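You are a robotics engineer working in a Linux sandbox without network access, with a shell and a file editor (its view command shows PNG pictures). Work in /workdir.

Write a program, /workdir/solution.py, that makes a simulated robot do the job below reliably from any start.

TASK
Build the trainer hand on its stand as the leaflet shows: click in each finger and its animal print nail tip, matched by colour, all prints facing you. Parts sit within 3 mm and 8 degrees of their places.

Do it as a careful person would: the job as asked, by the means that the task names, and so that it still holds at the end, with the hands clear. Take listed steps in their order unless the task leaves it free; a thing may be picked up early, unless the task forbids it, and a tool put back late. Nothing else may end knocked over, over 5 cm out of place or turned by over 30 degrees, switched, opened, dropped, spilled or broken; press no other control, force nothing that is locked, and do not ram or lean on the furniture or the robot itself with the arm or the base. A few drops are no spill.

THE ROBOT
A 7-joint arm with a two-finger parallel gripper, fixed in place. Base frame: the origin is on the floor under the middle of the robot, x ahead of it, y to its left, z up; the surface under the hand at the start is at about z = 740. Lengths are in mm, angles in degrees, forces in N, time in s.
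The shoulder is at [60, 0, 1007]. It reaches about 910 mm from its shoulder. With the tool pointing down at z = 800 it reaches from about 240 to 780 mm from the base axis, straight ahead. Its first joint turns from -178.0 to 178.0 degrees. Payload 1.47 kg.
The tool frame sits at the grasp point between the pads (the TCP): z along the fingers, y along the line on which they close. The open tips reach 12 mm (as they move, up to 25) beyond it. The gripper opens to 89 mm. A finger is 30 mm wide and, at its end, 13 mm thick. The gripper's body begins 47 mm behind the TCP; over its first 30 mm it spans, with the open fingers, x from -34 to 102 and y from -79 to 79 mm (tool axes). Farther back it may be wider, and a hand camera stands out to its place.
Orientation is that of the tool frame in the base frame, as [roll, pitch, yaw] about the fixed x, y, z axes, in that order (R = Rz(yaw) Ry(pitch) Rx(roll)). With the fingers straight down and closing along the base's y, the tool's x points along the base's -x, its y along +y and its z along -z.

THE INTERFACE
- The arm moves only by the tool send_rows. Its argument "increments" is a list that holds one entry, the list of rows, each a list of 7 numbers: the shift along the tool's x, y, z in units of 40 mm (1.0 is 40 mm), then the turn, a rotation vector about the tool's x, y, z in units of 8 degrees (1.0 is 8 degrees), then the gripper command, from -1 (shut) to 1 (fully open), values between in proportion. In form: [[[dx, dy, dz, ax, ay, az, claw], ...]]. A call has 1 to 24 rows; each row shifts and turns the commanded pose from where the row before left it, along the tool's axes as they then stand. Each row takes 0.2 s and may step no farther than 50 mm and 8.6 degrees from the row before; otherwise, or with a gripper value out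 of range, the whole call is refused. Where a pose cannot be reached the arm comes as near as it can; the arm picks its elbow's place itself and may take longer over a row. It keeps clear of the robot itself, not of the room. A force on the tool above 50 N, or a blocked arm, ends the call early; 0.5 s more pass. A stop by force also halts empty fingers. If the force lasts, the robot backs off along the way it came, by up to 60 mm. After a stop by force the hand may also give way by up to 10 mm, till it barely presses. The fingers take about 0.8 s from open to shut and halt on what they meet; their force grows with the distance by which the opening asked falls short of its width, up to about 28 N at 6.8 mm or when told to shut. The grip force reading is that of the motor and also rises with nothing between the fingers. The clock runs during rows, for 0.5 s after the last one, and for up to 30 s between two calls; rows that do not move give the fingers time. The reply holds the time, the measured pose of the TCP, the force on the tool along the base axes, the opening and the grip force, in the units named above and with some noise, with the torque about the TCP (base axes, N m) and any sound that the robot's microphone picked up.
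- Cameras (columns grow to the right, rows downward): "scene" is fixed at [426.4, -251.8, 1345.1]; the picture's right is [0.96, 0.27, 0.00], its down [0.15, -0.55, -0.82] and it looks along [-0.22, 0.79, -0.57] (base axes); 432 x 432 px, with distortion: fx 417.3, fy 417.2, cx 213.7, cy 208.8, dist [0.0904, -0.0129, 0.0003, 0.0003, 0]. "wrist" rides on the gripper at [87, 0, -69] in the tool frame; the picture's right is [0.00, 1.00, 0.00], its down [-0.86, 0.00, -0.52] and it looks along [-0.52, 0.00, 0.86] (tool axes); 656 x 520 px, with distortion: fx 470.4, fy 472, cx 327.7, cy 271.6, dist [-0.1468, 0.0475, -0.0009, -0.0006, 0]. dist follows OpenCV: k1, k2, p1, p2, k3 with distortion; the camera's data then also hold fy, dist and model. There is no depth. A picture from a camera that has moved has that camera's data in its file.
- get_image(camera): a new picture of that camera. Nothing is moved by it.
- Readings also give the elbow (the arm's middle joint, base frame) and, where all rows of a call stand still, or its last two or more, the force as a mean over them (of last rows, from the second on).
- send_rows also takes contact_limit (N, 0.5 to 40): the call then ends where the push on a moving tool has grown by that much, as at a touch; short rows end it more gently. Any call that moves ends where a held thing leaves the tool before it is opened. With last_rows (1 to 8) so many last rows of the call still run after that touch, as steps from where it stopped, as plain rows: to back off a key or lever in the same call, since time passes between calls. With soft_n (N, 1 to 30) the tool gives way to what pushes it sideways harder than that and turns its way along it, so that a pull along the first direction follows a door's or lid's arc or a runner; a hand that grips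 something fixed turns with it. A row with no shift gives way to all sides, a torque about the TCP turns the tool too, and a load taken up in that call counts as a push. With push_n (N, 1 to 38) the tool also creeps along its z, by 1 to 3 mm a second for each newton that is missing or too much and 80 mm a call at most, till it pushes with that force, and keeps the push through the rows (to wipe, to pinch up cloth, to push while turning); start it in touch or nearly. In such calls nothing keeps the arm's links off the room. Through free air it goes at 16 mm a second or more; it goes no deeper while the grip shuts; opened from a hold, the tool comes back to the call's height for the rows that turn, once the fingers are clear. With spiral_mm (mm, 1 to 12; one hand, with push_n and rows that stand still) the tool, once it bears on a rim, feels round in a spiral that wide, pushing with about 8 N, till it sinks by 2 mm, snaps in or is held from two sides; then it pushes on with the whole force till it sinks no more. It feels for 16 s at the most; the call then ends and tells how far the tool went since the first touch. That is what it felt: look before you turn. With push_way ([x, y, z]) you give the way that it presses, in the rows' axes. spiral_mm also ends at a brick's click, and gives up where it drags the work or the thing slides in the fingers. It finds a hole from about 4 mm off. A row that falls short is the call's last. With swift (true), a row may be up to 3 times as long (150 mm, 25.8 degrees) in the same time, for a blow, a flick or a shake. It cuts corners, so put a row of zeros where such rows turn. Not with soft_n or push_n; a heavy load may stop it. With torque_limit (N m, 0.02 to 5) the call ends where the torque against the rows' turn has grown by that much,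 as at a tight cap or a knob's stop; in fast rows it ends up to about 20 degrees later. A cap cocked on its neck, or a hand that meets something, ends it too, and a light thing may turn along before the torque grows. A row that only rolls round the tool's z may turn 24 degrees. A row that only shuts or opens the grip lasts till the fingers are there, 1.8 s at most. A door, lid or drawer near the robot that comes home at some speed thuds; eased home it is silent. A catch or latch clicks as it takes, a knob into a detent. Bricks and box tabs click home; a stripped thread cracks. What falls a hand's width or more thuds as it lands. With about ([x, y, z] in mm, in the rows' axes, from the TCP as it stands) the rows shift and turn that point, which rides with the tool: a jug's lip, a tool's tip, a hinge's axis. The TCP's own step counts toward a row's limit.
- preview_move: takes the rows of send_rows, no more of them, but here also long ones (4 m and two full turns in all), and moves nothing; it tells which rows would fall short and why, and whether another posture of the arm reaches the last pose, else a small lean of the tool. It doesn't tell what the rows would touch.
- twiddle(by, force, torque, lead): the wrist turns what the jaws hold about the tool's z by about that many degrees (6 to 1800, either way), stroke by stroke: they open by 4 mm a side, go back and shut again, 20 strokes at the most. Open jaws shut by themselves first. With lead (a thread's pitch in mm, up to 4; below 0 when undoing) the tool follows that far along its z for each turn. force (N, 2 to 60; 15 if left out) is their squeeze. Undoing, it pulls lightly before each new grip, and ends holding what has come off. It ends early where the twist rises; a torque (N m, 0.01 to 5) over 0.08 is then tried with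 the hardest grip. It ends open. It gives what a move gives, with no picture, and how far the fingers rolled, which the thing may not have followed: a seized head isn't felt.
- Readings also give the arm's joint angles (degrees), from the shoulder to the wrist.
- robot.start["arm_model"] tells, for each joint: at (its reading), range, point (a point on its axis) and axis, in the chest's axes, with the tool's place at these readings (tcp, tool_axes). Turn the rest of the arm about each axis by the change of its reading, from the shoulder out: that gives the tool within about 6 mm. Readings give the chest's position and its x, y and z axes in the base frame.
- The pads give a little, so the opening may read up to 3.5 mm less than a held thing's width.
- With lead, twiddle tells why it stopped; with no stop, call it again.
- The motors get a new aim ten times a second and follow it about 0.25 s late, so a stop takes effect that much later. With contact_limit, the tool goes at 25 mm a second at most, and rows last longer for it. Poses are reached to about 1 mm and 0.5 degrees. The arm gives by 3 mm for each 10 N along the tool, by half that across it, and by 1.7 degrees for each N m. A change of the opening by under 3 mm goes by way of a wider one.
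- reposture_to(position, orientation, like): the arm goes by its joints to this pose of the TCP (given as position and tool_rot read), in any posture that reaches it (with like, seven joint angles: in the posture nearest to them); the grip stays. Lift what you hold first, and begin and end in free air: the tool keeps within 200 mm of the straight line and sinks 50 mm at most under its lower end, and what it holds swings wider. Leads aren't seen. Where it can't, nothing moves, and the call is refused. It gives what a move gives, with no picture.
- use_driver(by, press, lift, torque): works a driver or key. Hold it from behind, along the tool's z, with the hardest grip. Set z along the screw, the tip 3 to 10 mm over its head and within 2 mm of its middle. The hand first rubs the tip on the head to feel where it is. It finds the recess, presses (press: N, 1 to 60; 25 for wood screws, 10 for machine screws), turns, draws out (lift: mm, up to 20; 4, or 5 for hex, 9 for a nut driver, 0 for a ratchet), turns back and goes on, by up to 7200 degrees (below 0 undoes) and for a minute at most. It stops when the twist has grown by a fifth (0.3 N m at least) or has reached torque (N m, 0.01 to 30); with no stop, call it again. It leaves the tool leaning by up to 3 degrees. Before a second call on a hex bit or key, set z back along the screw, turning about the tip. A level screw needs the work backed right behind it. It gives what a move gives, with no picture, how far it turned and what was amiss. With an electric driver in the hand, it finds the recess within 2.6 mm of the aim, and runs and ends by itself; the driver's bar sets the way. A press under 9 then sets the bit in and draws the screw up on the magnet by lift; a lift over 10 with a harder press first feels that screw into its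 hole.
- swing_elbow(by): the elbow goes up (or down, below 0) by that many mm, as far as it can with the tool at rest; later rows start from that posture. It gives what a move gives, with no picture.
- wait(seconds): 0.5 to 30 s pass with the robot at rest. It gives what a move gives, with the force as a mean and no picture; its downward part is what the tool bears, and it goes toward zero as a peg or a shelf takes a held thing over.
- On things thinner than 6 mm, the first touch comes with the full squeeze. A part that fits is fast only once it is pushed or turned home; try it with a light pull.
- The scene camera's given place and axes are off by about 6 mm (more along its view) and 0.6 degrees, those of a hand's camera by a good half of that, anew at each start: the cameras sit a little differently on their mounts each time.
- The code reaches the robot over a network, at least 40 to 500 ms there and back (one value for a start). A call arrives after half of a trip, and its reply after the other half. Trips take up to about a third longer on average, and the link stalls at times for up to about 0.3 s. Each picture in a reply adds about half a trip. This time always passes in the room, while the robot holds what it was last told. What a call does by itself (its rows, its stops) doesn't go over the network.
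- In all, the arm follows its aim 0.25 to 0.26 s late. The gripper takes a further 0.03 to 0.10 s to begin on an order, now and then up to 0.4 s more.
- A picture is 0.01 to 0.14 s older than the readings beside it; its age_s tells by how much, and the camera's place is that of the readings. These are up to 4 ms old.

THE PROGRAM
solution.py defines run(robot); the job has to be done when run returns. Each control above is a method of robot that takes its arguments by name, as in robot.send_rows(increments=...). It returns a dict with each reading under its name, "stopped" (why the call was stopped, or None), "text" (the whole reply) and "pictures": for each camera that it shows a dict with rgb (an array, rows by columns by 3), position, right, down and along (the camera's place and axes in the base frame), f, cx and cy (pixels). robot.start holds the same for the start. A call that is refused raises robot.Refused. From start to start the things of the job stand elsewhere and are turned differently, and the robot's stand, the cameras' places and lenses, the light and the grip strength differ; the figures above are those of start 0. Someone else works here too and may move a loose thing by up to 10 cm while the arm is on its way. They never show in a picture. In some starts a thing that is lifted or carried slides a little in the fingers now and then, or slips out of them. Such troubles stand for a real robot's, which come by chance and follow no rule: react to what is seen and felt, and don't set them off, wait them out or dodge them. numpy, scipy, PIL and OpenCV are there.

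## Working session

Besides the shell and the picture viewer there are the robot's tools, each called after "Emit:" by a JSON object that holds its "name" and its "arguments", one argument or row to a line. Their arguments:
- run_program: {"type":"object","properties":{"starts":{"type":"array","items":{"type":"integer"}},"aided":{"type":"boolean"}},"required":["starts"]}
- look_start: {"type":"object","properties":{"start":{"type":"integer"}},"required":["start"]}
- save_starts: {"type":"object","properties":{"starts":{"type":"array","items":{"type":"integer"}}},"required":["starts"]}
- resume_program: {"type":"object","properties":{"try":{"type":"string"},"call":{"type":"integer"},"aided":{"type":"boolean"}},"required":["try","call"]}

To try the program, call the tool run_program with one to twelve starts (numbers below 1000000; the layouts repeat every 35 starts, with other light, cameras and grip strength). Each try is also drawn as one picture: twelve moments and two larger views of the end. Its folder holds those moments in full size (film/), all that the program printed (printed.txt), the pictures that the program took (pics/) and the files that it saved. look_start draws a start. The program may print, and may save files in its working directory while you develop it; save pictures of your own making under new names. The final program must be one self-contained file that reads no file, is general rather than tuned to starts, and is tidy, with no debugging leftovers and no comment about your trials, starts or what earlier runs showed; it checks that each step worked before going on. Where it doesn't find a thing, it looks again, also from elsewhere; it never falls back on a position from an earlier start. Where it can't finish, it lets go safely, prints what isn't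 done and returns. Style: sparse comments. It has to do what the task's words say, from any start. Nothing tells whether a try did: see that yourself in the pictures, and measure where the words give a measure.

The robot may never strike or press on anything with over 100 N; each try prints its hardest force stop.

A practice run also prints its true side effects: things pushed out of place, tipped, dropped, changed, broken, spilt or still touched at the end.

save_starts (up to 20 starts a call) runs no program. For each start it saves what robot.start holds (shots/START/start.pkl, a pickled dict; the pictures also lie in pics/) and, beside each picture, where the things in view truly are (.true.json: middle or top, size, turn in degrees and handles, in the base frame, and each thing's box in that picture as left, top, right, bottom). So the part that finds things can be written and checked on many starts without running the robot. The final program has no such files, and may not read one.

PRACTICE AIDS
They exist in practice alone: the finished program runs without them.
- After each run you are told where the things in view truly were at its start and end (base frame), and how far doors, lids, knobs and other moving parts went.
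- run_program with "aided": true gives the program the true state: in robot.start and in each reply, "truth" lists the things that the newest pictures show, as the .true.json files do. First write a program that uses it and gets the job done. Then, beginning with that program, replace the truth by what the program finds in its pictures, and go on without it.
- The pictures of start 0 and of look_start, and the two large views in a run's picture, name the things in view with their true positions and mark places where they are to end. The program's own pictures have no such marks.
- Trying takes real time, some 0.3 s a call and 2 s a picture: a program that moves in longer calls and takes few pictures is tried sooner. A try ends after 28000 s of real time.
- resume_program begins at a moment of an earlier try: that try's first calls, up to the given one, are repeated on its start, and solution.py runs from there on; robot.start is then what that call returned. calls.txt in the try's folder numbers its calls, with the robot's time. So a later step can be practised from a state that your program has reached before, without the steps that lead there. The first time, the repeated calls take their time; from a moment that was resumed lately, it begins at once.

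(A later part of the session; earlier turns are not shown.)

Emit:
{"name": "run_program", "arguments": {
  "starts": [144,145,146,147,148,149,150,151,152,153,154,155]
}}

```text
start 144: the program ran to its end; ended at 956 s after 424 calls; force stops 0; side effects: none; picture: runs/025_start144/film.png
truly, at the start (base frame, mm): hand stand middle [267.0, 500.0, 761.0], turned 68.0 degrees; trainer palm middle [154.0, 615.0, 802.0], turned 8.0 degrees; trainer thumb middle [306.0, 768.0, 750.0], turned 44.0 degrees; leopard nail tip middle [476.0, 331.0, 771.0], turned -56.0 degrees; trainer index finger middle [447.0, 622.0, 750.0], turned -152.0 degrees; zebra nail tip middle [417.0, 419.0, 771.0], turned -56.0 degrees; trainer middle finger middle [277.0, 677.0, 789.0], turned -42.0 degrees; tiger nail tip middle [496.0, 302.0, 771.0], turned -56.0 degrees; trainer ring finger middle [376.0, 587.0, 786.0], turned -42.0 degrees; snake nail tip middle [456.0, 361.0, 771.0], turned -56.0 degrees; trainer little finger middle [343.0, 703.0, 748.0], turned 7.0 degrees; cheetah nail tip middle [437.0, 390.0, 771.0], turned -56.0 degrees; purple stacking jar middle [614.0, 204.0, 756.0], turned 135.0 degrees; tip holder middle [457.0, 361.0, 750.0], turned -56.0 degrees; tower lid middle [677.0, 281.0, 747.0], turned 135.0 degrees; marble foot middle [727.0, 105.0, 751.0], turned -45.0 degrees
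truly, at the end (base frame, mm): hand stand middle [267.0, 500.0, 761.0], turned 140.0 degrees; trainer palm middle [255.0, 509.0, 820.0], turned -38.0 degrees; trainer thumb middle [306.0, 768.0, 750.0], turned 44.0 degrees; leopard nail tip middle [474.0, 330.0, 771.0], turned -57.0 degrees; trainer index finger middle [239.0, 522.0, 905.0], turned -39.0 degrees; zebra nail tip middle [234.0, 520.0, 937.0], turned -38.0 degrees; trainer middle finger middle [258.0, 507.0, 912.0], turned -38.0 degrees; tiger nail tip middle [255.0, 504.0, 948.0], turned -37.0 degrees; trainer ring finger middle [276.0, 493.0, 906.0], turned -38.0 degrees; snake nail tip middle [274.0, 488.0, 939.0], turned -39.0 degrees; trainer little finger middle [295.0, 477.0, 895.0], turned -39.0 degrees; cheetah nail tip middle [295.0, 471.0, 920.0], turned -41.0 degrees; finger holder middle [310.0, 647.0, 750.0], turned -42.0 degrees; tip holder middle [455.0, 360.0, 750.0], turned -56.0 degrees
Setback: a closer look shows no way to grip the thumb
Setback: the index finger was moved
Not fitted: thumb, leopard nail tip

start 145: the program ran to its end; ended at 750 s after 351 calls; force stops 0; side effects: none; picture: runs/025_start145/film.png
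truly, at the start (base frame, mm): hand stand middle [331.0, 274.0, 761.0], turned -47.0 degrees; trainer palm middle [291.0, 417.0, 802.0], turned 35.0 degrees; trainer thumb middle [201.0, 352.0, 750.0], turned 84.0 degrees; leopard nail tip middle [474.0, 123.0, 771.0], turned -47.0 degrees; trainer index finger middle [394.0, 535.0, 785.0], turned -57.0 degrees; zebra nail tip middle [402.0, 200.0, 771.0], turned -47.0 degrees; trainer middle finger middle [346.0, 607.0, 789.0], turned -57.0 degrees; tiger nail tip middle [498.0, 97.0, 771.0], turned -47.0 degrees; trainer ring finger middle [419.0, 496.0, 786.0], turned -57.0 degrees; snake nail tip middle [450.0, 148.0, 771.0], turned -47.0 degrees; trainer little finger middle [411.0, 572.0, 749.0], turned 17.0 degrees; cheetah nail tip middle [426.0, 174.0, 771.0], turned -47.0 degrees; tip holder middle [450.0, 149.0, 750.0], turned -47.0 degrees; finger holder middle [371.0, 570.0, 750.0], turned -57.0 degrees; trainer hand leaflet middle [664.0, 616.0, 873.0], turned -45.0 degrees
truly, at the end (base frame, mm): hand stand middle [331.0, 274.0, 761.0], turned -47.0 degrees; trainer palm middle [321.0, 284.0, 820.0], turned -50.0 degrees; trainer thumb middle [288.0, 323.0, 861.0], turned -49.0 degrees; leopard nail tip middle [281.0, 324.0, 886.0], turned -47.0 degrees; trainer index finger middle [308.0, 300.0, 905.0], turned -49.0 degrees; zebra nail tip middle [303.0, 298.0, 937.0], turned -50.0 degrees; trainer middle finger middle [324.0, 282.0, 912.0], turned -48.0 degrees; tiger nail tip middle [320.0, 279.0, 948.0], turned -49.0 degrees; trainer ring finger middle [338.0, 264.0, 906.0], turned -50.0 degrees; snake nail tip middle [336.0, 260.0, 939.0], turned -49.0 degrees; trainer little finger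 middle [355.0, 245.0, 895.0], turned -49.0 degrees; cheetah nail tip middle [354.0, 239.0, 920.0], turned -50.0 degrees; tip holder middle [448.0, 147.0, 750.0], turned -48.0 degrees
The hand is built.

start 146: the program ran to its end; ended at 764 s after 360 calls; force stops 0; side effects: none; picture: runs/025_start146/film.png
truly, at the start (base frame, mm): hand stand middle [249.0, 513.0, 761.0], turned 126.0 degrees; trainer palm middle [131.0, 650.0, 802.0], turned 116.0 degrees; trainer thumb middle [319.0, 575.0, 753.0], turned 103.0 degrees; leopard nail tip middle [407.0, 290.0, 771.0], turned -67.0 degrees; trainer index finger middle [390.0, 660.0, 750.0], turned -153.0 degrees; zebra nail tip middle [366.0, 387.0, 771.0], turned -67.0 degrees; trainer middle finger middle [292.0, 680.0, 789.0], turned -45.0 degrees; tiger nail tip middle [421.0, 258.0, 771.0], turned -67.0 degrees; trainer ring finger middle [387.0, 586.0, 786.0], turned -45.0 degrees; snake nail tip middle [393.0, 323.0, 771.0], turned -67.0 degrees; trainer little finger middle [327.0, 646.0, 778.0], turned -45.0 degrees; cheetah nail tip middle [379.0, 355.0, 771.0], turned -67.0 degrees
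truly, at the end (base frame, mm): hand stand middle [250.0, 514.0, 761.0], turned 141.0 degrees; trainer palm middle [238.0, 522.0, 820.0], turned -37.0 degrees; trainer thumb middle [197.0, 553.0, 861.0], turned -36.0 degrees; leopard nail tip middle [189.0, 553.0, 886.0], turned -36.0 degrees; trainer index finger middle [222.0, 535.0, 905.0], turned -37.0 degrees; zebra nail tip middle [217.0, 532.0, 937.0], turned -36.0 degrees; trainer middle finger middle [241.0, 520.0, 912.0], turned -36.0 degrees; tiger nail tip middle [239.0, 517.0, 948.0], turned -36.0 degrees; trainer ring finger middle [260.0, 507.0, 906.0], turned -37.0 degrees; snake nail tip middle [258.0, 502.0, 939.0], turned -38.0 degrees; trainer little finger middle [280.0, 492.0, 895.0], turned -38.0 degrees; cheetah nail tip middle [280.0, 486.0, 920.0], turned -39.0 degrees; tip holder middle [391.0, 322.0, 750.0], turned -67.0 degrees; finger holder middle [324.0, 649.0, 750.0], turned -45.0 degrees
The hand is built.

start 147: the program ran to its end; ended at 1029 s after 561 calls; force stops 0; side effects: none; picture: runs/025_start147/film.png
truly, at the start (base frame, mm): hand stand middle [358.0, 376.0, 761.0], turned 24.0 degrees; trainer palm middle [143.0, 541.0, 802.0], turned 91.0 degrees; trainer thumb middle [262.0, 571.0, 750.0], turned -169.0 degrees; leopard nail tip middle [529.0, 202.0, 771.0], turned -14.0 degrees; trainer index finger middle [522.0, 467.0, 750.0], turned -139.0 degrees; zebra nail tip middle [427.0, 228.0, 771.0], turned -14.0 degrees; trainer middle finger middle [363.0, 539.0, 789.0], turned -45.0 degrees; tiger nail tip middle [563.0, 193.0, 771.0], turned -14.0 degrees; trainer ring finger middle [457.0, 445.0, 786.0], turned -45.0 degrees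; snake nail tip middle [495.0, 210.0, 771.0], turned -14.0 degrees; trainer little finger middle [378.0, 650.0, 749.0], turned 135.0 degrees; cheetah nail tip middle [461.0, 219.0, 771.0], turned -14.0 degrees; finger holder middle [395.0, 508.0, 750.0], turned -45.0 degrees
truly, at the end (base frame, mm): hand stand middle [358.0, 376.0, 761.0], turned -41.0 degrees; trainer palm middle [346.0, 385.0, 820.0], turned -39.0 degrees; trainer thumb middle [307.0, 417.0, 861.0], turned -39.0 degrees; leopard nail tip middle [300.0, 417.0, 886.0], turned -36.0 degrees; trainer index finger middle [331.0, 398.0, 905.0], turned -40.0 degrees; zebra nail tip middle [326.0, 396.0, 937.0], turned -39.0 degrees; trainer middle finger middle [349.0, 383.0, 912.0], turned -39.0 degrees; tiger nail tip middle [426.0, 257.0, 742.0], turned -114.0 degrees; trainer ring finger middle [367.0, 368.0, 906.0], turned -39.0 degrees; snake nail tip middle [365.0, 364.0, 939.0], turned -37.0 degrees; trainer little finger middle [386.0, 352.0, 895.0], turned -39.0 degrees; cheetah nail tip middle [386.0, 346.0, 920.0], turned -40.0 degrees; finger holder middle [394.0, 507.0, 750.0], turned -45.0 degrees; tip holder middle [494.0, 208.0, 750.0], turned -15.0 degrees
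Setback: the tiger nail tip did not go in
Setback: the tiger nail tip did not go in
Setback: the tiger nail tip slipped out
Setback: the tiger nail tip slipped out
Not fitted: tiger nail tip

start 148: the program ran to its end; ended at 939 s after 507 calls; force stops 0; side effects: none; picture: runs/025_start148/film.png
truly, at the start (base frame, mm): hand stand middle [295.0, 373.0, 761.0], turned -46.0 degrees; trainer palm middle [229.0, 489.0, 802.0], turned 46.0 degrees; trainer thumb middle [145.0, 376.0, 750.0], turned 156.0 degrees; leopard nail tip middle [518.0, 302.0, 771.0], turned -62.0 degrees; trainer index finger middle [344.0, 466.0, 750.0], turned 61.0 degrees; zebra nail tip middle [468.0, 395.0, 771.0], turned -62.0 degrees; trainer middle finger middle [328.0, 574.0, 789.0], turned -45.0 degrees; tiger nail tip middle [535.0, 271.0, 771.0], turned -62.0 degrees; trainer ring finger middle [422.0, 480.0, 786.0], turned -45.0 degrees; snake nail tip middle [501.0, 333.0, 771.0], turned -62.0 degrees; trainer little finger middle [444.0, 559.0, 749.0], turned -87.0 degrees; cheetah nail tip middle [484.0, 364.0, 771.0], turned -62.0 degrees; finger holder middle [359.0, 543.0, 750.0], turned -45.0 degrees; tip holder middle [501.0, 333.0, 750.0], turned -62.0 degrees
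truly, at the end (base frame, mm): hand stand middle [295.0, 373.0, 761.0], turned -46.0 degrees; trainer palm middle [284.0, 383.0, 820.0], turned -44.0 degrees; trainer thumb middle [247.0, 419.0, 861.0], turned -43.0 degrees; leopard nail tip middle [420.0, 406.0, 742.0], turned -177.0 degrees; trainer index finger middle [269.0, 397.0, 905.0], turned -44.0 degrees; zebra nail tip middle [264.0, 396.0, 937.0], turned -45.0 degrees; trainer middle finger middle [286.0, 381.0, 912.0], turned -44.0 degrees; tiger nail tip middle [284.0, 377.0, 949.0], turned -43.0 degrees; trainer ring finger middle [303.0, 365.0, 906.0], turned -44.0 degrees; snake nail tip middle [300.0, 361.0, 939.0], turned -46.0 degrees; trainer little finger middle [321.0, 347.0, 895.0], turned -44.0 degrees; cheetah nail tip middle [320.0, 341.0, 920.0], turned -42.0 degrees; finger holder middle [359.0, 543.0, 750.0], turned -45.0 degrees; tip holder middle [500.0, 332.0, 750.0], turned -57.0 degrees
Setback: the leopard nail tip slipped out
Setback: the cheetah nail tip slipped out
Setback: a closer look shows no way to grip the leopard nail tip
Setback: a closer look shows no way to grip the leopard nail tip
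Setback: a closer look shows no way to grip the leopard nail tip
Setback: a closer look shows no way to grip the leopard nail tip
Not fitted: leopard nail tip

start 149: the program ran to its end; ended at 687 s after 399 calls; force stops 0; side effects: none; picture: runs/025_start149/film.png
truly, at the start (base frame, mm): hand stand middle [218.0, 399.0, 761.0], turned 131.0 degrees; trainer palm middle [119.0, 570.0, 802.0], turned -30.0 degrees; trainer thumb middle [235.0, 655.0, 750.0], turned 31.0 degrees; leopard nail tip middle [383.0, 197.0, 771.0], turned -60.0 degrees; trainer index finger middle [374.0, 483.0, 750.0], turned -136.0 degrees; zebra nail tip middle [331.0, 289.0, 771.0], turned -60.0 degrees; trainer middle finger middle [291.0, 490.0, 789.0], turned -38.0 degrees; tiger nail tip middle [401.0, 166.0, 771.0], turned -60.0 degrees; trainer ring finger middle [396.0, 408.0, 786.0], turned -38.0 degrees; snake nail tip middle [366.0, 227.0, 771.0], turned -60.0 degrees; trainer little finger middle [305.0, 627.0, 749.0], turned 174.0 degrees; cheetah nail tip middle [348.0, 258.0, 771.0], turned -60.0 degrees; finger holder middle [326.0, 463.0, 750.0], turned -38.0 degrees; tip holder middle [366.0, 228.0, 750.0], turned -60.0 degrees
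truly, at the end (base frame, mm): hand stand middle [218.0, 399.0, 761.0], turned 131.0 degrees; trainer palm middle [208.0, 409.0, 820.0], turned -47.0 degrees; trainer thumb middle [173.0, 446.0, 861.0], turned -47.0 degrees; leopard nail tip middle [166.0, 447.0, 886.0], turned -45.0 degrees; trainer index finger middle [194.0, 423.0, 905.0], turned -46.0 degrees; zebra nail tip middle [189.0, 422.0, 937.0], turned -47.0 degrees; trainer middle finger middle [210.0, 406.0, 912.0], turned -47.0 degrees; tiger nail tip middle [207.0, 403.0, 948.0], turned -47.0 degrees; trainer ring finger middle [226.0, 389.0, 906.0], turned -46.0 degrees; snake nail tip middle [224.0, 386.0, 939.0], turned -46.0 degrees; trainer little finger middle [243.0, 371.0, 895.0], turned -47.0 degrees; cheetah nail tip middle [242.0, 365.0, 920.0], turned -48.0 degrees; finger holder middle [326.0, 463.0, 750.0], turned -38.0 degrees; tip holder middle [363.0, 225.0, 750.0], turned -60.0 degrees
The hand is built.

start 150: the program ran to its end; ended at 989 s after 544 calls; force stops 0; side effects: none; picture: runs/025_start150/film.png
truly, at the start (base frame, mm): hand stand middle [277.0, 368.0, 761.0], turned 0.0 degrees; trainer palm middle [89.0, 532.0, 802.0], turned -71.0 degrees; trainer thumb middle [537.0, 384.0, 750.0], turned 145.0 degrees; leopard nail tip middle [474.0, 177.0, 771.0], turned -45.0 degrees; trainer index finger middle [426.0, 591.0, 750.0], turned -142.0 degrees; zebra nail tip middle [400.0, 253.0, 771.0], turned -45.0 degrees; trainer middle finger middle [341.0, 570.0, 789.0], turned -41.0 degrees; tiger nail tip middle [498.0, 152.0, 771.0], turned -45.0 degrees; trainer ring finger middle [441.0, 483.0, 786.0], turned -41.0 degrees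; snake nail tip middle [449.0, 203.0, 771.0], turned -45.0 degrees; trainer little finger middle [209.0, 453.0, 748.0], turned 130.0 degrees; cheetah nail tip middle [424.0, 228.0, 771.0], turned -45.0 degrees; tip holder middle [449.0, 203.0, 750.0], turned -45.0 degrees; finger holder middle [374.0, 541.0, 750.0], turned -41.0 degrees
truly, at the end (base frame, mm): hand stand middle [277.0, 368.0, 761.0], turned -39.0 degrees; trainer palm middle [266.0, 378.0, 820.0], turned -38.0 degrees; trainer thumb middle [225.0, 410.0, 861.0], turned -38.0 degrees; leopard nail tip middle [219.0, 409.0, 886.0], turned -38.0 degrees; trainer index finger middle [250.0, 390.0, 905.0], turned -39.0 degrees; zebra nail tip middle [245.0, 388.0, 938.0], turned -40.0 degrees; trainer middle finger middle [268.0, 376.0, 912.0], turned -38.0 degrees; tiger nail tip middle [265.0, 372.0, 948.0], turned -37.0 degrees; trainer ring finger middle [286.0, 361.0, 906.0], turned -38.0 degrees; snake nail tip middle [284.0, 357.0, 939.0], turned -38.0 degrees; trainer little finger middle [306.0, 346.0, 895.0], turned -38.0 degrees; cheetah nail tip middle [394.0, 286.0, 742.0], turned -91.0 degrees; tip holder middle [447.0, 200.0, 750.0], turned -46.0 degrees; finger holder middle [374.0, 541.0, 750.0], turned -41.0 degrees
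Setback: the cheetah nail tip slipped out
Not fitted: cheetah nail tip

start 151: the program ran to its end; ended at 801 s after 407 calls; force stops 0; side effects: none; picture: runs/025_start151/film.png
truly, at the start (base frame, mm): hand stand middle [280.0, 440.0, 761.0], turned 23.0 degrees; trainer palm middle [240.0, 648.0, 802.0], turned 37.0 degrees; trainer thumb middle [134.0, 491.0, 749.0], turned -34.0 degrees; leopard nail tip middle [495.0, 292.0, 771.0], turned -61.0 degrees; trainer index finger middle [422.0, 485.0, 750.0], turned -142.0 degrees; zebra nail tip middle [443.0, 384.0, 771.0], turned -61.0 degrees; trainer middle finger middle [412.0, 605.0, 789.0], turned -34.0 degrees; tiger nail tip middle [512.0, 261.0, 771.0], turned -61.0 degrees; trainer ring finger middle [522.0, 530.0, 786.0], turned -34.0 degrees; snake nail tip middle [478.0, 323.0, 771.0], turned -61.0 degrees; trainer little finger middle [323.0, 572.0, 749.0], turned -130.0 degrees; cheetah nail tip middle [460.0, 354.0, 771.0], turned -61.0 degrees; tip holder middle [478.0, 323.0, 750.0], turned -61.0 degrees
truly, at the end (base frame, mm): hand stand middle [280.0, 440.0, 761.0], turned -36.0 degrees; trainer palm middle [270.0, 449.0, 820.0], turned -42.0 degrees; trainer thumb middle [231.0, 483.0, 861.0], turned -40.0 degrees; leopard nail tip middle [224.0, 483.0, 886.0], turned -38.0 degrees; trainer index finger middle [254.0, 463.0, 905.0], turned -41.0 degrees; zebra nail tip middle [249.0, 461.0, 937.0], turned -41.0 degrees; trainer middle finger middle [272.0, 447.0, 912.0], turned -41.0 degrees; tiger nail tip middle [269.0, 444.0, 948.0], turned -39.0 degrees; trainer ring finger middle [289.0, 432.0, 906.0], turned -41.0 degrees; snake nail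 tip middle [287.0, 428.0, 939.0], turned -42.0 degrees; trainer little finger middle [308.0, 415.0, 895.0], turned -42.0 degrees; cheetah nail tip middle [308.0, 409.0, 921.0], turned -43.0 degrees; tip holder middle [476.0, 322.0, 750.0], turned -61.0 degrees
The hand is built.

start 152: the program ran to its end; ended at 710 s after 372 calls; force stops 0; side effects: none; picture: runs/025_start152/film.png
truly, at the start (base frame, mm): hand stand middle [259.0, 314.0, 761.0], turned 117.0 degrees; trainer palm middle [154.0, 624.0, 802.0], turned -103.0 degrees; trainer thumb middle [188.0, 447.0, 749.0], turned -40.0 degrees; leopard nail tip middle [535.0, 248.0, 771.0], turned -35.0 degrees; trainer index finger middle [442.0, 498.0, 750.0], turned -178.0 degrees; zebra nail tip middle [448.0, 308.0, 771.0], turned -35.0 degrees; trainer middle finger middle [328.0, 504.0, 789.0], turned -45.0 degrees; tiger nail tip middle [564.0, 227.0, 771.0], turned -35.0 degrees; trainer ring finger middle [422.0, 410.0, 786.0], turned -45.0 degrees; snake nail tip middle [506.0, 268.0, 771.0], turned -35.0 degrees; trainer little finger middle [386.0, 364.0, 749.0], turned -140.0 degrees; cheetah nail tip middle [477.0, 288.0, 771.0], turned -35.0 degrees; purple stacking jar middle [649.0, 27.0, 756.0], turned 135.0 degrees; tip holder middle [506.0, 268.0, 750.0], turned -35.0 degrees; tower lid middle [713.0, 105.0, 747.0], turned 135.0 degrees
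truly, at the end (base frame, mm): hand stand middle [259.0, 314.0, 761.0], turned 135.0 degrees; trainer palm middle [249.0, 325.0, 820.0], turned -48.0 degrees; trainer thumb middle [214.0, 363.0, 861.0], turned -49.0 degrees; leopard nail tip middle [207.0, 364.0, 886.0], turned -46.0 degrees; trainer index finger middle [235.0, 340.0, 905.0], turned -48.0 degrees; zebra nail tip middle [230.0, 339.0, 937.0], turned -48.0 degrees; trainer middle finger middle [251.0, 323.0, 912.0], turned -47.0 degrees; tiger nail tip middle [248.0, 320.0, 948.0], turned -45.0 degrees; trainer ring finger middle [267.0, 306.0, 906.0], turned -48.0 degrees; snake nail tip middle [264.0, 302.0, 939.0], turned -49.0 degrees; trainer little finger middle [284.0, 287.0, 895.0], turned -48.0 degrees; cheetah nail tip middle [283.0, 281.0, 920.0], turned -51.0 degrees; finger holder middle [359.0, 472.0, 750.0], turned -45.0 degrees
The hand is built.

start 153: the program ran to its end; ended at 902 s after 465 calls; force stops 0; side effects: none; picture: runs/025_start153/film.png
truly, at the start (base frame, mm): hand stand middle [235.0, 319.0, 761.0], turned -64.0 degrees; trainer palm middle [192.0, 493.0, 802.0], turned 139.0 degrees; trainer thumb middle [122.0, 381.0, 750.0], turned 40.0 degrees; leopard nail tip middle [407.0, 184.0, 771.0], turned -58.0 degrees; trainer index finger middle [286.0, 435.0, 750.0], turned 130.0 degrees; zebra nail tip middle [352.0, 274.0, 771.0], turned -58.0 degrees; trainer middle finger middle [292.0, 539.0, 789.0], turned -45.0 degrees; tiger nail tip middle [425.0, 155.0, 771.0], turned -58.0 degrees; trainer ring finger middle [387.0, 445.0, 786.0], turned -45.0 degrees; snake nail tip middle [388.0, 214.0, 771.0], turned -58.0 degrees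; trainer little finger middle [320.0, 584.0, 749.0], turned -133.0 degrees; cheetah nail tip middle [370.0, 244.0, 771.0], turned -58.0 degrees; finger holder middle [324.0, 508.0, 750.0], turned -45.0 degrees; tip holder middle [389.0, 215.0, 750.0], turned -58.0 degrees; trainer hand leaflet middle [468.0, 653.0, 873.0], turned -45.0 degrees
truly, at the end (base frame, mm): hand stand middle [235.0, 319.0, 761.0], turned -43.0 degrees; trainer palm middle [223.0, 328.0, 820.0], turned -40.0 degrees; trainer thumb middle [184.0, 361.0, 861.0], turned -41.0 degrees; leopard nail tip middle [177.0, 361.0, 886.0], turned -39.0 degrees; trainer index finger middle [208.0, 341.0, 905.0], turned -41.0 degrees; zebra nail tip middle [203.0, 339.0, 937.0], turned -40.0 degrees; trainer middle finger middle [226.0, 326.0, 912.0], turned -40.0 degrees; tiger nail tip middle [223.0, 322.0, 948.0], turned -40.0 degrees; trainer ring finger middle [244.0, 311.0, 906.0], turned -39.0 degrees; snake nail tip middle [242.0, 306.0, 940.0], turned -40.0 degrees; trainer little finger middle [263.0, 295.0, 895.0], turned -41.0 degrees; cheetah nail tip middle [263.0, 288.0, 921.0], turned -42.0 degrees; tip holder middle [386.0, 213.0, 750.0], turned -58.0 degrees
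Setback: the thumb slipped out
REFUSED reposture_to it found no way there; nothing moved
REFUSED reposture_to it found no way there; nothing moved
The hand is built.

start 154: the program ran to its end; ended at 1099 s after 479 calls; force stops 0; side effects: none; picture: runs/025_start154/film.png
truly, at the start (base frame, mm): hand stand middle [330.0, 402.0, 761.0], turned -53.0 degrees; trainer palm middle [190.0, 564.0, 802.0], turned 114.0 degrees; trainer thumb middle [283.0, 593.0, 750.0], turned -69.0 degrees; leopard nail tip middle [512.0, 219.0, 771.0], turned -57.0 degrees; trainer index finger middle [487.0, 536.0, 785.0], turned -51.0 degrees; zebra nail tip middle [455.0, 308.0, 771.0], turned -57.0 degrees; tiger nail tip middle [531.0, 190.0, 771.0], turned -57.0 degrees; trainer ring finger middle [516.0, 500.0, 786.0], turned -51.0 degrees; snake nail tip middle [493.0, 249.0, 771.0], turned -57.0 degrees; trainer little finger middle [340.0, 548.0, 749.0], turned -81.0 degrees; cheetah nail tip middle [474.0, 279.0, 771.0], turned -57.0 degrees; tip holder middle [494.0, 249.0, 750.0], turned -57.0 degrees; purple stacking jar middle [684.0, 133.0, 756.0], turned 135.0 degrees; finger holder middle [460.0, 568.0, 750.0], turned -51.0 degrees; tower lid middle [748.0, 211.0, 747.0], turned 135.0 degrees
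truly, at the end (base frame, mm): hand stand middle [329.0, 402.0, 761.0], turned -45.0 degrees; trainer palm middle [318.0, 412.0, 820.0], turned -44.0 degrees; trainer thumb middle [281.0, 448.0, 861.0], turned -44.0 degrees; leopard nail tip middle [274.0, 448.0, 887.0], turned -42.0 degrees; trainer index finger middle [304.0, 426.0, 905.0], turned -44.0 degrees; zebra nail tip middle [303.0, 421.0, 938.0], turned 134.0 degrees; trainer middle finger middle [320.0, 410.0, 912.0], turned -44.0 degrees; tiger nail tip middle [316.0, 407.0, 948.0], turned -43.0 degrees; trainer ring finger middle [337.0, 394.0, 906.0], turned -44.0 degrees; snake nail tip middle [334.0, 390.0, 939.0], turned -45.0 degrees; trainer little finger middle [355.0, 376.0, 895.0], turned -43.0 degrees; cheetah nail tip middle [355.0, 370.0, 920.0], turned -44.0 degrees; tip holder middle [490.0, 253.0, 750.0], turned -59.0 degrees
Setback: the palm slipped out
Setback: the thumb slipped out
Setback: the zebra nail tip slipped out
Setback: the zebra nail tip does not sit well in the jaws
Setback: the zebra nail tip does not sit well in the jaws
Setback: the zebra nail tip slipped out
The hand is built.

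start 155: the program ran to its end; ended at 977 s after 476 calls; force stops 0; side effects: none; picture: runs/025_start155/film.png
truly, at the start (base frame, mm): hand stand middle [323.0, 464.0, 761.0], turned 44.0 degrees; trainer palm middle [161.0, 623.0, 802.0], turned -175.0 degrees; trainer thumb middle [213.0, 759.0, 749.0], turned -161.0 degrees; leopard nail tip middle [558.0, 476.0, 771.0], turned -34.0 degrees; trainer index finger middle [337.0, 724.0, 750.0], turned -138.0 degrees; zebra nail tip middle [470.0, 535.0, 771.0], turned -34.0 degrees; trainer middle finger middle [298.0, 646.0, 789.0], turned -43.0 degrees; tiger nail tip middle [587.0, 456.0, 771.0], turned -34.0 degrees; trainer ring finger middle [395.0, 555.0, 786.0], turned -43.0 degrees; snake nail tip middle [528.0, 496.0, 771.0], turned -34.0 degrees; trainer little finger middle [446.0, 719.0, 749.0], turned -118.0 degrees; cheetah nail tip middle [499.0, 515.0, 771.0], turned -34.0 degrees; finger holder middle [330.0, 615.0, 750.0], turned -43.0 degrees
truly, at the end (base frame, mm): hand stand middle [322.0, 461.0, 761.0], turned -36.0 degrees; trainer palm middle [311.0, 470.0, 820.0], turned -39.0 degrees; trainer thumb middle [271.0, 503.0, 861.0], turned -40.0 degrees; leopard nail tip middle [264.0, 503.0, 886.0], turned -39.0 degrees; trainer index finger middle [295.0, 483.0, 905.0], turned -40.0 degrees; zebra nail tip middle [290.0, 481.0, 937.0], turned -39.0 degrees; trainer middle finger middle [313.0, 468.0, 912.0], turned -40.0 degrees; tiger nail tip middle [311.0, 464.0, 948.0], turned -38.0 degrees; trainer ring finger middle [331.0, 453.0, 906.0], turned -39.0 degrees; snake nail tip middle [330.0, 449.0, 939.0], turned -38.0 degrees; trainer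 little finger middle [351.0, 437.0, 895.0], turned -37.0 degrees; cheetah nail tip middle [351.0, 432.0, 920.0], turned -39.0 degrees; finger holder middle [329.0, 617.0, 750.0], turned -44.0 degrees; tip holder middle [527.0, 493.0, 750.0], turned -34.0 degrees
Setback: the thumb can't be set down as it sits in the jaws
Setback: the little finger can't be set down as it sits in the jaws
REFUSED reposture_to it found no way there; nothing moved
The hand is built.
```

```bash
cd /workdir/dev; for r in 147 150; do echo == $r; n=$(grep -n "TROUBLE\|held thing" ../runs/025_start$r/out.txt | head -1 | cut -d: -f1); /tmp/lg 025_start$r $((n-12)) $((n+75)) | grep -v -E "see#[0-9]+ (holder|palm|tip holder) "; done
```

```text
== 147
 plan tigerN [middle t0 w3 c0.0] 0.5s
  dz0.2 687s p[561.9, 190.3, 804.4] o2.7 
231:PLACE tigerN middle @689s call 390
 cl3 dz3.3 707s p[345.7, 378.2, 978.6] o2.2 stop2 the force on the
 push_n: 14 dz0.0 709s p[347.1, 380.6, 978.6] o2.2 
 cl1.6 dz-1.1 711s p[345.8, 378.2, 983.5] o2.2 
240: !! TROUBLE the tigerN did not go in 712s p[345.7, 378.5, 978.4] o2.2 
241:PLACE tigerN middle @714s call 408
 see#81 tigerN 0.00 d[0.3 0.1 0.5] r[-0.1 0 0.0] held
 see#82 tigerN 0.00 d[0.2 0.1 0.5] r[-0.1 -0.2 0] held
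 cl3 dz3.4 737s p[345.7, 378.1, 978.6] o2.2 stop2 the force on the
 push_n: 14 dz-0.1 738s p[347.1, 380.3, 978.5] o2.2 
 cl1.6 dz-0.7 740s p[346.2, 377.6, 984.0] o2.2 
252: !! TROUBLE the tigerN did not go in 742s p[345.8, 377.9, 978.4] o2.2 
253:PLACE tigerN tip holder @744s call 427
254: !! TROUBLE the tigerN slipped out 750s p[563.1, 191.7, 836.1] o0.6 
  dz1.6 751s p[563.5, 193.0, 867.7] o0.0 stop3 the held thing l
256:SURVEY @752s call 430
260:CHECK_HAND @768s call 443
 locate tigerN False
 locate tigerN [518 121 742], -173, [0.01 1.00 -0.03], None
 plan tigerN [table t47 w14 c0.0, tip holder t34 w14 c0.0, middle t0 w3 c0.2] 3.1s
266:TAKE tigerN @793s call 449
 see#85 tigerN 0.89 d[-0.1 -0.6 -0.4] r[5.2 4.7 0.6] 
 plan tigerN [table t52 w14 c0.0, tip holder t39 w14 c0.0, middle t0 w3 c0.2] 3.8s
 cl1.5 dz4.1 813s p[515.2, 135.0, 768.6] o25.2 stop9 the force on the
  dz0.0 815s p[515.3, 136.0, 768.6] o13.2 
272:PLACE tigerN @816s call 460
273: !! TROUBLE the tigerN slipped out 827s p[496.3, 286.3, 840.7] o0.2 stopped: the held thing left the tool; the commanded pose is now the
274:SURVEY @828s call 465
278:CHECK_HAND @844s call 478
 locate tigerN False
 locate tigerN [426 257 742], -116, [-0.02 1.00 -0.03], None
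 plan tigerN [] 0.2s
284:EXAMINE tigerN @870s call 484
 locate tigerN [426 256 741], -115, [-0.02 1.00 -0.06], None
 plan tigerN [] 0.5s
288:SURVEY @881s call 490
 plan tigerN [] 0.3s
293:EXAMINE tigerN @897s call 503
 locate tigerN [426 257 741], -114, [-0.07 1.00 -0.05], None
 plan tigerN [] 0.3s
297:SURVEY @920s call 509
 plan tigerN [] 0.2s
302:EXAMINE tigerN @935s call 522
 locate tigerN [426 257 742], -114, [-0.07 1.00 -0.05], None
 plan tigerN [] 0.3s
306:SURVEY @953s call 526
 plan tigerN [] 0.3s
311:EXAMINE tigerN @967s call 537
 locate tigerN [426 257 741], -114, [-0.04 1.00 -0.05], None
 plan tigerN [] 0.2s
315:SURVEY @990s call 543
== 150
 push_n: 14 dz-0.8 552s p[214.5, 415.6, 915.8] o2.7 heard: snap
 plan cheetahN [little t0 w3 c0.0] 2.4s
180:TAKE cheetahN @557s call 317
 plan cheetahN [little t0 w3 c0.0] 1.1s
  dz0.4 577s p[423.8, 227.5, 804.4] o2.9 
185:PLACE cheetahN little @578s call 326
186: !! TROUBLE the cheetahN slipped out 581s p[332.2, 324.2, 966.1] o0.0 stopped: the held thing left the tool; the commanded pose is now t
187:SURVEY @583s call 330
191:CHECK_HAND @597s call 342
 locate cheetahN False
 locate cheetahN [393 286 742], 91, [-0.02 1.00 0.02], None
 plan cheetahN [] 1.1s
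 plan zebraN [index t0 w3 c0.0] 1.7s
198:TAKE zebraN @620s call 348
 plan zebraN [index t0 w3 c0.0] 1.2s
  dz-0.6 636s p[397.8, 251.4, 802.9] o2.9 
203:PLACE zebraN index @637s call 358
 cl3 dz6.1 655s p[245.9, 388.4, 973.9] o2.9 stop4 the force on the
 push_n: 8 dz-4.1 657s p[246.2, 389.7, 969.8] o2.9 heard: snap
 plan cheetahN [] 0.7s
 plan snakeN [ring t12 w4 c0.8] 1.0s
215:TAKE snakeN @662s call 373
 plan snakeN [ring t12 w4 c0.8] 0.9s
  dz-0.2 684s p[444.6, 203.7, 802.8] o2.6 
220:PLACE snakeN ring @686s call 385
 cl3 dz5.4 699s p[281.0, 358.9, 974.8] o2.6 stop4 the force on the
 push_n: 8 dz-4.2 701s p[281.2, 358.7, 970.6] o2.6 heard: snap
 plan cheetahN [] 0.3s
 plan tigerN [] 0.1s
232:EXAMINE cheetahN @706s call 397
 locate cheetahN [393 286 741], -90, [-0.07 -1.00 0.03], None
 plan cheetahN [] 1.6s
236:SURVEY @725s call 405
 plan cheetahN [] 0.3s
 plan tigerN [middle t0 w3 c0.0] 0.9s
242:TAKE tigerN @740s call 416
 plan tigerN [middle t0 w3 c0.0] 1.5s
  dz-0.2 760s p[495.5, 150.3, 803.5] o3.1 
247:PLACE tigerN middle @761s call 426
 cl3 dz6.9 780s p[264.5, 372.9, 986.1] o3.1 stop4 the force on the
 push_n: 8, spiral_mm: 3 dz-6.1 783s p[264.9, 373.5, 980.0] o3.1 stop8 it sank and bear, the tool went since the first touch: [-0.3, 0.1, -4
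 plan cheetahN [] 0.7s
258:EXAMINE cheetahN @788s call 441
 locate cheetahN [393 286 739], 89, [-0.03 1.00 -0.01], None
 see#78 cheetahN 0.89 d[0.1 -0.2 1.7] r[-2.9 -6.2 -174.6] 
 plan cheetahN [] 0.6s
```

```bash
cd /workdir/dev; for r in 148; do echo == $r; n=$(grep -n "TROUBLE\|held thing" ../runs/025_start$r/out.txt | head -1 | cut -d: -f1); /tmp/lg 025_start$r $((n-4)) $((n+200)) | grep -E "leopard|TROUBLE" | head -32; done; echo == 154;  n=$(grep -n "TAKE zebra" ../runs/025_start154/out.txt | head -1 | cut -d: -f1); ALL=1 /tmp/lg 025_start154 $n $((n+90)) | grep -v -E "see#[0-9]+ (holder|palm|tip holder) "
```

```text
== 148
 plan leopardN [thumb t12 w4 c0.8] 1.8s
161:PLACE leopardN thumb @487s call 259
163: !! TROUBLE the leopardN slipped out 490s p[515.6, 307.1, 959.4] o0.0 stop6 the held thing l, heard: thud
 locate leopardN False
 locate leopardN [420 406 742], -178, [0.07 1.00 -0.04], None
 plan leopardN [] 2.1s
181: !! TROUBLE the cheetahN slipped out 550s p[382.5, 363.1, 959.2] o0.1 stopped: the held thing left the tool; the commanded pose is now t
 plan leopardN [thumb t44 w14 c0.0] 0.7s
192:TAKE leopardN @591s call 310
 plan leopardN [] 1.0s
195: !! TROUBLE a closer look shows no way to grip the leopardN 599s p[418.2, 422.5, 813.9] o20.9 
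 plan leopardN [] 0.8s
 plan leopardN [] 1.2s
 plan leopardN [] 0.7s
 plan leopardN [] 1.0s
 plan leopardN [] 0.3s
 plan leopardN [] 0.4s
 plan leopardN [] 0.3s
298:EXAMINE leopardN @857s call 464
 locate leopardN [420 406 741], -178, [-0.01 1.00 -0.01], None
 plan leopardN [thumb t42 w14 c0.0] 0.4s
 plan leopardN [thumb t42 w14 c0.0] 0.5s
303:TAKE leopardN @873s call 471
 plan leopardN [] 0.4s
306: !! TROUBLE a closer look shows no way to grip the leopardN 880s p[419.8, 423.0, 812.8] o20.4 
 plan leopardN [] 0.4s
308:EXAMINE leopardN @883s call 477
 locate leopardN [420 406 741], -177, [-0.02 1.00 -0.02], None
 plan leopardN [thumb t43 w14 c0.0] 0.8s
 plan leopardN [thumb t43 w14 c0.0] 0.4s
313:TAKE leopardN @894s call 483
 plan leopardN [] 0.5s
== 154
193:TAKE zebraN @674s call 305
 see#57 zebraN 0.85 d[-2.5 -1.5 0] r[0 -0.3 0.7] 
 plan zebraN [index t0 w3 c0.0] 1.4s
 cl3 dz-0.1 696s p[454.3, 307.0, 805.2] o22.8 
  dz-0.1 701s p[453.4, 306.3, 804.2] o2.8 
198:PLACE zebraN index @703s call 316
  dz48.3 707s p[416.1, 336.1, 1050.3] o0.1 stop10 the held thing l, heard: thud, thud
200: !! TROUBLE the zebraN slipped out 707s p[416.1, 336.1, 1050.3] o0.1 stop10 the held thing l, heard: thud, thud
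201:SURVEY @707s call 317
205:CHECK_HAND @726s call 329
 locate zebraN False
 locate zebraN [409 215 742], 106, [0.01 1.00 0.01], None
 plan zebraN [table t89 w14 c0.3, tip holder t32 w14 c0.0, index t0 w3 c0.0] 2.5s
211:TAKE zebraN @755s call 335
 see#60 zebraN 0.81 d[-0.8 -0.5 0.3] r[3.8 -0.1 -1.8] 
 plan zebraN [table t93 w14 c0.3, tip holder t36 w14 c0.0, index t0 w3 c0.0] 9.5s
 cl3 dz-0.2 776s p[408.3, 214.2, 770.0] o26.5 
 cl1.5 dz4.1 780s p[408.5, 214.2, 765.3] o26.5 stop8 the force on the
  dz0.1 781s p[408.5, 214.3, 765.4] o13.4 
217:PLACE zebraN @783s call 344
 see#61 zebraN 0.48 d[0.1 0 -1.2] r[0.2 -0.9 1.4] held
 cl3 dz0.1 793s p[364.5, 264.9, 768.7] o13.4 
 cl3 dz2.7 795s p[364.8, 264.9, 765.3] o13.4 stop2 the force on the
 see#62 zebraN 0.86 d[0 0.3 0.1] r[0.4 1.3 -1.6] 
 plan zebraN [tip holder t36 w14 c0.0, index t0 w3 c0.0] 1.9s
223:TAKE zebraN @800s call 353
 see#63 zebraN 0.84 d[0.5 -0.3 -0.1] r[-1.1 -0.5 -1.6] 
 plan zebraN [tip holder t35 w14 c0.0, index t0 w3 c0.0] 5.1s
 cl3 dz0.4 813s p[380.1, 250.3, 772.7] o26.0 
 cl1.5 dz3.0 817s p[380.1, 250.2, 766.3] o26.0 stop9 the force on the
  dz0.0 818s p[380.1, 250.2, 766.3] o13.2 
229:PLACE zebraN tip holder @820s call 363
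 see#65 zebraN 0.24 d[0 0.8 -0.4] r[0.8 -0.3 -0.2] held
232: !! TROUBLE the zebraN does not sit well in the jaws 830s p[491.6, 291.8, 820.4] o13.2 
233:PLACE zebraN tip holder @835s call 369
 see#67 zebraN 0.20 d[0.1 0.8 -0.4] r[0.9 -0.4 -0.2] held
236: !! TROUBLE the zebraN does not sit well in the jaws 837s p[470.4, 321.6, 821.9] o13.2 
237:PLACE zebraN tip holder @843s call 373
 see#69 zebraN 0.44 d[-1.3 0 0.7] r[-0.9 -1.3 -1.0] held
 cl3 dz-0.7 857s p[434.0, 292.9, 800.4] o13.2 
 cl3 dz9.6 863s p[433.8, 292.8, 797.7] o13.2 stop3 the force on the
 push_n: 8, spiral_mm: 3 dz-11.1 876s p[434.6, 293.6, 786.6] o0.3 stop8 the held thing l, the tool went since the first touch: [-0.3, 0.1, -
 push_n: 1 dz-1.3 878s p[433.7, 293.1, 785.3] o0.3 
244: !! TROUBLE the zebraN slipped out 878s p[433.7, 293.1, 785.3] o0.3 
245:SURVEY @881s call 386
249:CHECK_HAND @904s call 399
 locate zebraN False
 locate zebraN [452 318 769], -56, [0.23 -0.20 0.95], tip holder
 plan zebraN [index t0 w3 c0.0] 1.0s
255:TAKE zebraN @932s call 405
 see#72 zebraN 0.61 d[0.8 4.1 -0.8] r[-4.6 -5.9 5.2] 
 plan zebraN [index t12 w4 c0.8] 0.5s
 cl3 dz0.5 947s p[457.3, 333.7, 800.8] o23.5 
  dz0.9 950s p[457.1, 333.6, 800.2] o3.1 
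260:PLACE zebraN index @952s call 414
 see#74 index 0.85 d[0 -0.2 0.1] r[-0.3 0 -0.3] 
 cl3 dz-1.3 965s p[302.1, 423.7, 981.0] o2.0 
 cl3 dz9.8 969s p[302.0, 423.0, 979.1] o2.0 stop3 the force on the
 push_n: 8, spiral_mm: 3 dz-6.9 972s p[302.4, 422.8, 972.2] o2.0 stop8 it sank and bear, the tool went since the first touch: [-0.2, -0.6, -
 push_n: 14 dz-0.9 974s p[303.0, 424.6, 971.3] o2.0 
 push_n: 1 dz0.6 976s p[302.2, 422.9, 971.9] o2.0 
 cl1.6 dz-5.3 978s p[301.3, 422.5, 972.6] o2.0 stop3 the force on the
 see#76 index 0.44 d[0 0.2 0.1] r[0 0.3 2.1] 
 see#77 zebraN 0.12 d[0 0 0] r[-0.2 -0.1 1.1] 
 plan snakeN [ring t0 w3 c0.0] 0.8s
273:TAKE snakeN @984s call 429
 see#78 snakeN 0.87 d[1.6 0 0.1] r[-0.2 0.3 -2.1] 
 plan snakeN [ring t0 w3 c0.0] 0.3s
 cl3 dz0.2 998s p[491.1, 252.6, 804.6] o24.1 
  dz0.3 1002s p[491.1, 252.8, 803.7] o2.7 
278:PLACE snakeN ring @1004s call 436
 see#80 ring 0.81 d[0 0.0 0.1] r[-0.2 0.3 -1.4] 
 cl3 dz-0.5 1017s p[334.5, 388.8, 983.2] o2.7 
 cl3 dz5.1 1023s p[334.9, 388.7, 975.8] o2.7 stop4 the force on the
 push_n: 8 dz-4.1 1026s p[336.2, 389.3, 971.7] o2.7 heard: snap
```

```bash
cd /workdir/dev; /tmp/om 4 025_start154:60,61,63,65,69,72,77 025_start147:81 && echo ok
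```

```text
ok
```

View /tmp/m.jpg

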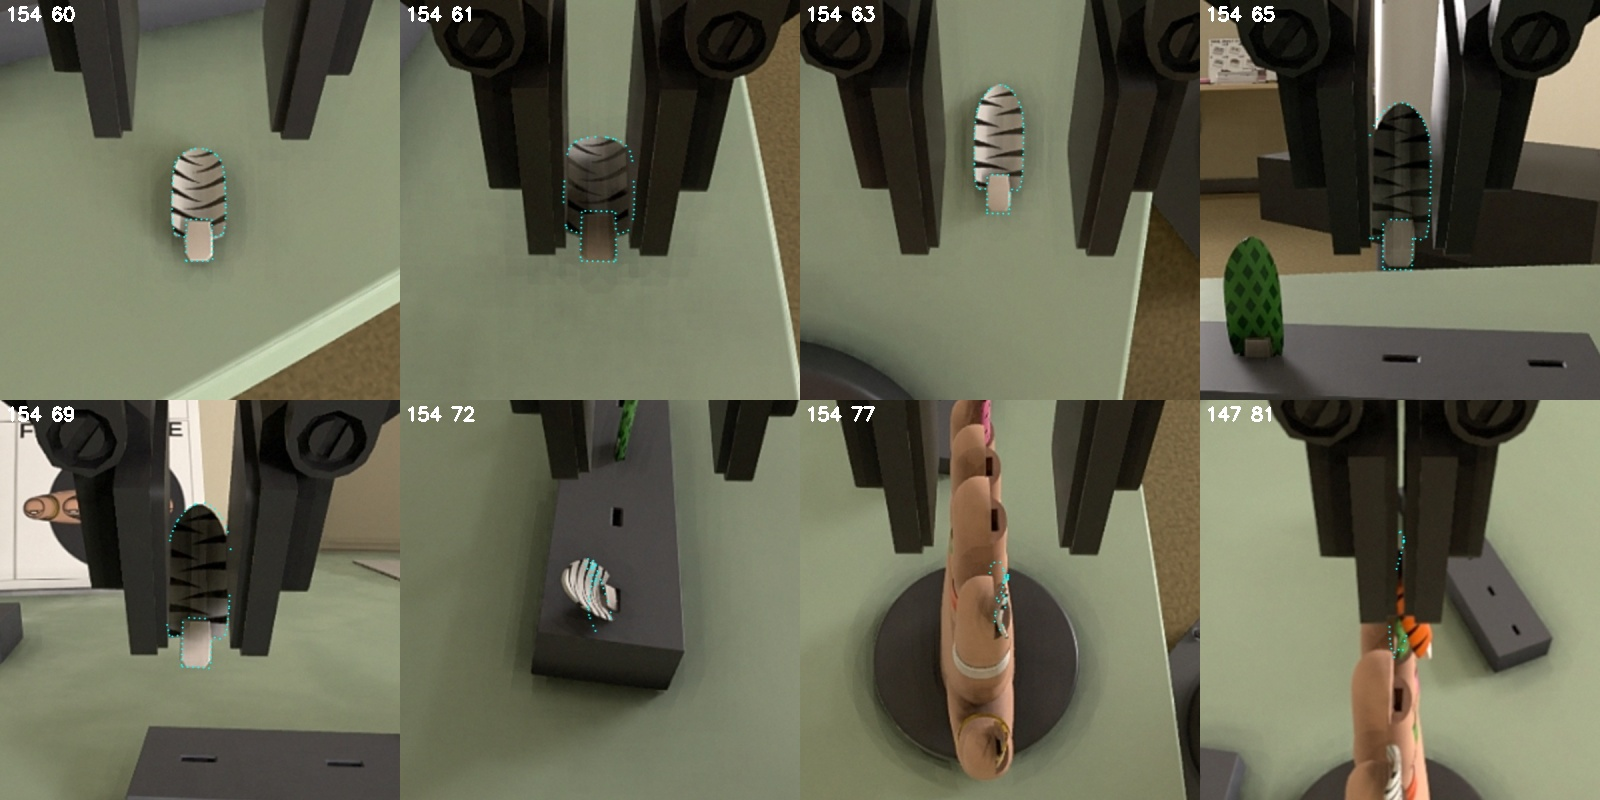

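```bash
cd /workdir/dev; /tmp/lg 025_start144 14 400 | grep -E "thumb|TROUBLE|shut_in|FACE|palm hand|PLACE palm" | head -24; cat /tmp/d4.py | head -40; ls ../runs/025_start144/pics | head -20 | tr '\n' ' '
```

```text
 shut_in [] 23s
25:PLACE palm stand @82s call 25
32:FACE_FRONT @104s call 37
 plan thumb [table t55 w19 c0.0, palm t28 w19 c0.0] 4.4s
39:TAKE thumb @128s call 50
 see#9 thumb 0.89 d[-0.5 -0.4 -0.5] r[1.3 0.5 6.2] 
 plan thumb [] 1.8s
42: !! TROUBLE a closer look shows no way to grip the thumb 135s p[317.0, 748.6, 816.8] o39.0 
 plan thumb [] 5.7s
46: !! TROUBLE the index was moved 149s p[442.0, 641.2, 817.5] o37.3 
 plan thumb [] 4.1s
 plan thumb [] 3.6s
 plan thumb [] 4.0s
 plan thumb [] 7.0s
 plan thumb [] 6.4s
 plan thumb [] 3.6s
 plan thumb [] 2.8s
 plan thumb [] 6.0s
 plan thumb [] 2.3s
164:EXAMINE thumb @508s call 230
 locate thumb [307 768 751], 43, [0.26 0.96 -0.08], None
 plan thumb [] 6.9s
 plan thumb [] 7.6s
174:EXAMINE thumb @544s call 246
from simplan import *
import collections
def why(P,T,g,least=0.9):
    tool=P.tool_at(T,g); above=shifted(tool,UP*HOVER); k=P.kin; opening=min(g.width+7,89)
    if tool[2,2]>-.2: return 'up'
    r=max(norm(k.wrist(tool)),norm(k.wrist(above)))
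    if r>REACH: return 'reach'
    h=hand_heights(tool,g.width); touch=g.touch and T[2,2]<.9
    if h[:2].min()<least-2*touch: return 'jawlow'
    if h[2:].min()<least+3.5: return 'low%d'%h.argmin()
    for t in P.bench.known(P.part)+[None]:
        c=t.cloud if t else P.bench.room
        for hh in (0,20,45):
            if hand_gap(shifted(tool,UP*hh),opening,c,8)<least:
                m,hf=hand_boxes(opening); Q=(c-tool[:3,3]-UP*hh)@tool[:3,:3]
                return 'hit %s b%d'%(t.name[:8] if t else 'room',np.argmin([norm(np.maximum(abs(Q-a)-b,0),axis=1).min() for a,b in zip(m,hf)]))
    own=apply(tool@inv(g.T),P.part.points)
    if min(hand_gap(shifted(tool,UP*hh),opening,own) for hh in (0,10,25,HOVER))<.4: return 'self'
    Q=k.postures(tool)
    if not Q: return 'noposture'
    if max(k.links_gap(q,P.cloud) for q in Q)<=8: return 'links'
    return 'ok' if P.effort(T,g)<99 else 'above'
def tau(g): return round(np.degrees(np.arccos(-g.T[2,2])))
C=lambda it:dict(collections.Counter(it))
if __name__=='__main__':
  for s,c in [(1,1),(3,0),(5,4),(6,1),(7,0),(7,4),(12,1),(31,1),(32,0)]:
    J=job_for(s); B,tab,kin=J.bench,J.table,J.arm.kin
    B.stand.put(upright(B.stand.T[:3,3],J.front())); B.palm.put(B.stand.T@pose([0,0,18]),B.stand)
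    p=B.fingers[c]; P=J.planner(p); G=lying_grasps(B,p,p.T); goal=B.palm.T@pose(SOCKETS[c])
    print(s,p.name,len(G),'up',p.T[2,:3],'start',C(why(P,p.T,g) for g in G))
    print('   ok at start',sorted(tau(g) for g in G if why(P,p.T,g)=='ok'))
    print('   goal',C(why(P,goal,g) for g in G), sorted(tau(g) for g in G if why(P,goal,g)=='ok'))
    print('   top', C(why(P,goal,g) for g in top_grasps(B,p) if g.square))
    for h,T in B.holes(p,(0,180)):
        print('   hole r%d'%norm((T[:3,3]-kin.shoulder)[:2]),C(why(P,T,g) for g in G if why(P,p.T,g)=='ok'), C(why(P,T,g) for g in top_grasps(B,p)).get('ok'))
000_scene.json 000_scene.png 000_wrist.json 000_wrist.png 005_wrist.json 005_wrist.png 007_wrist.json 007_wrist.png 010_wrist.json 010_wrist.png 012_wrist.json 012_wrist.png 015_wrist.json 015_wrist.png 018_wrist.json 018_wrist.png 021_wrist.json 021_wrist.png 026_wrist.json 026_wrist.png 
```

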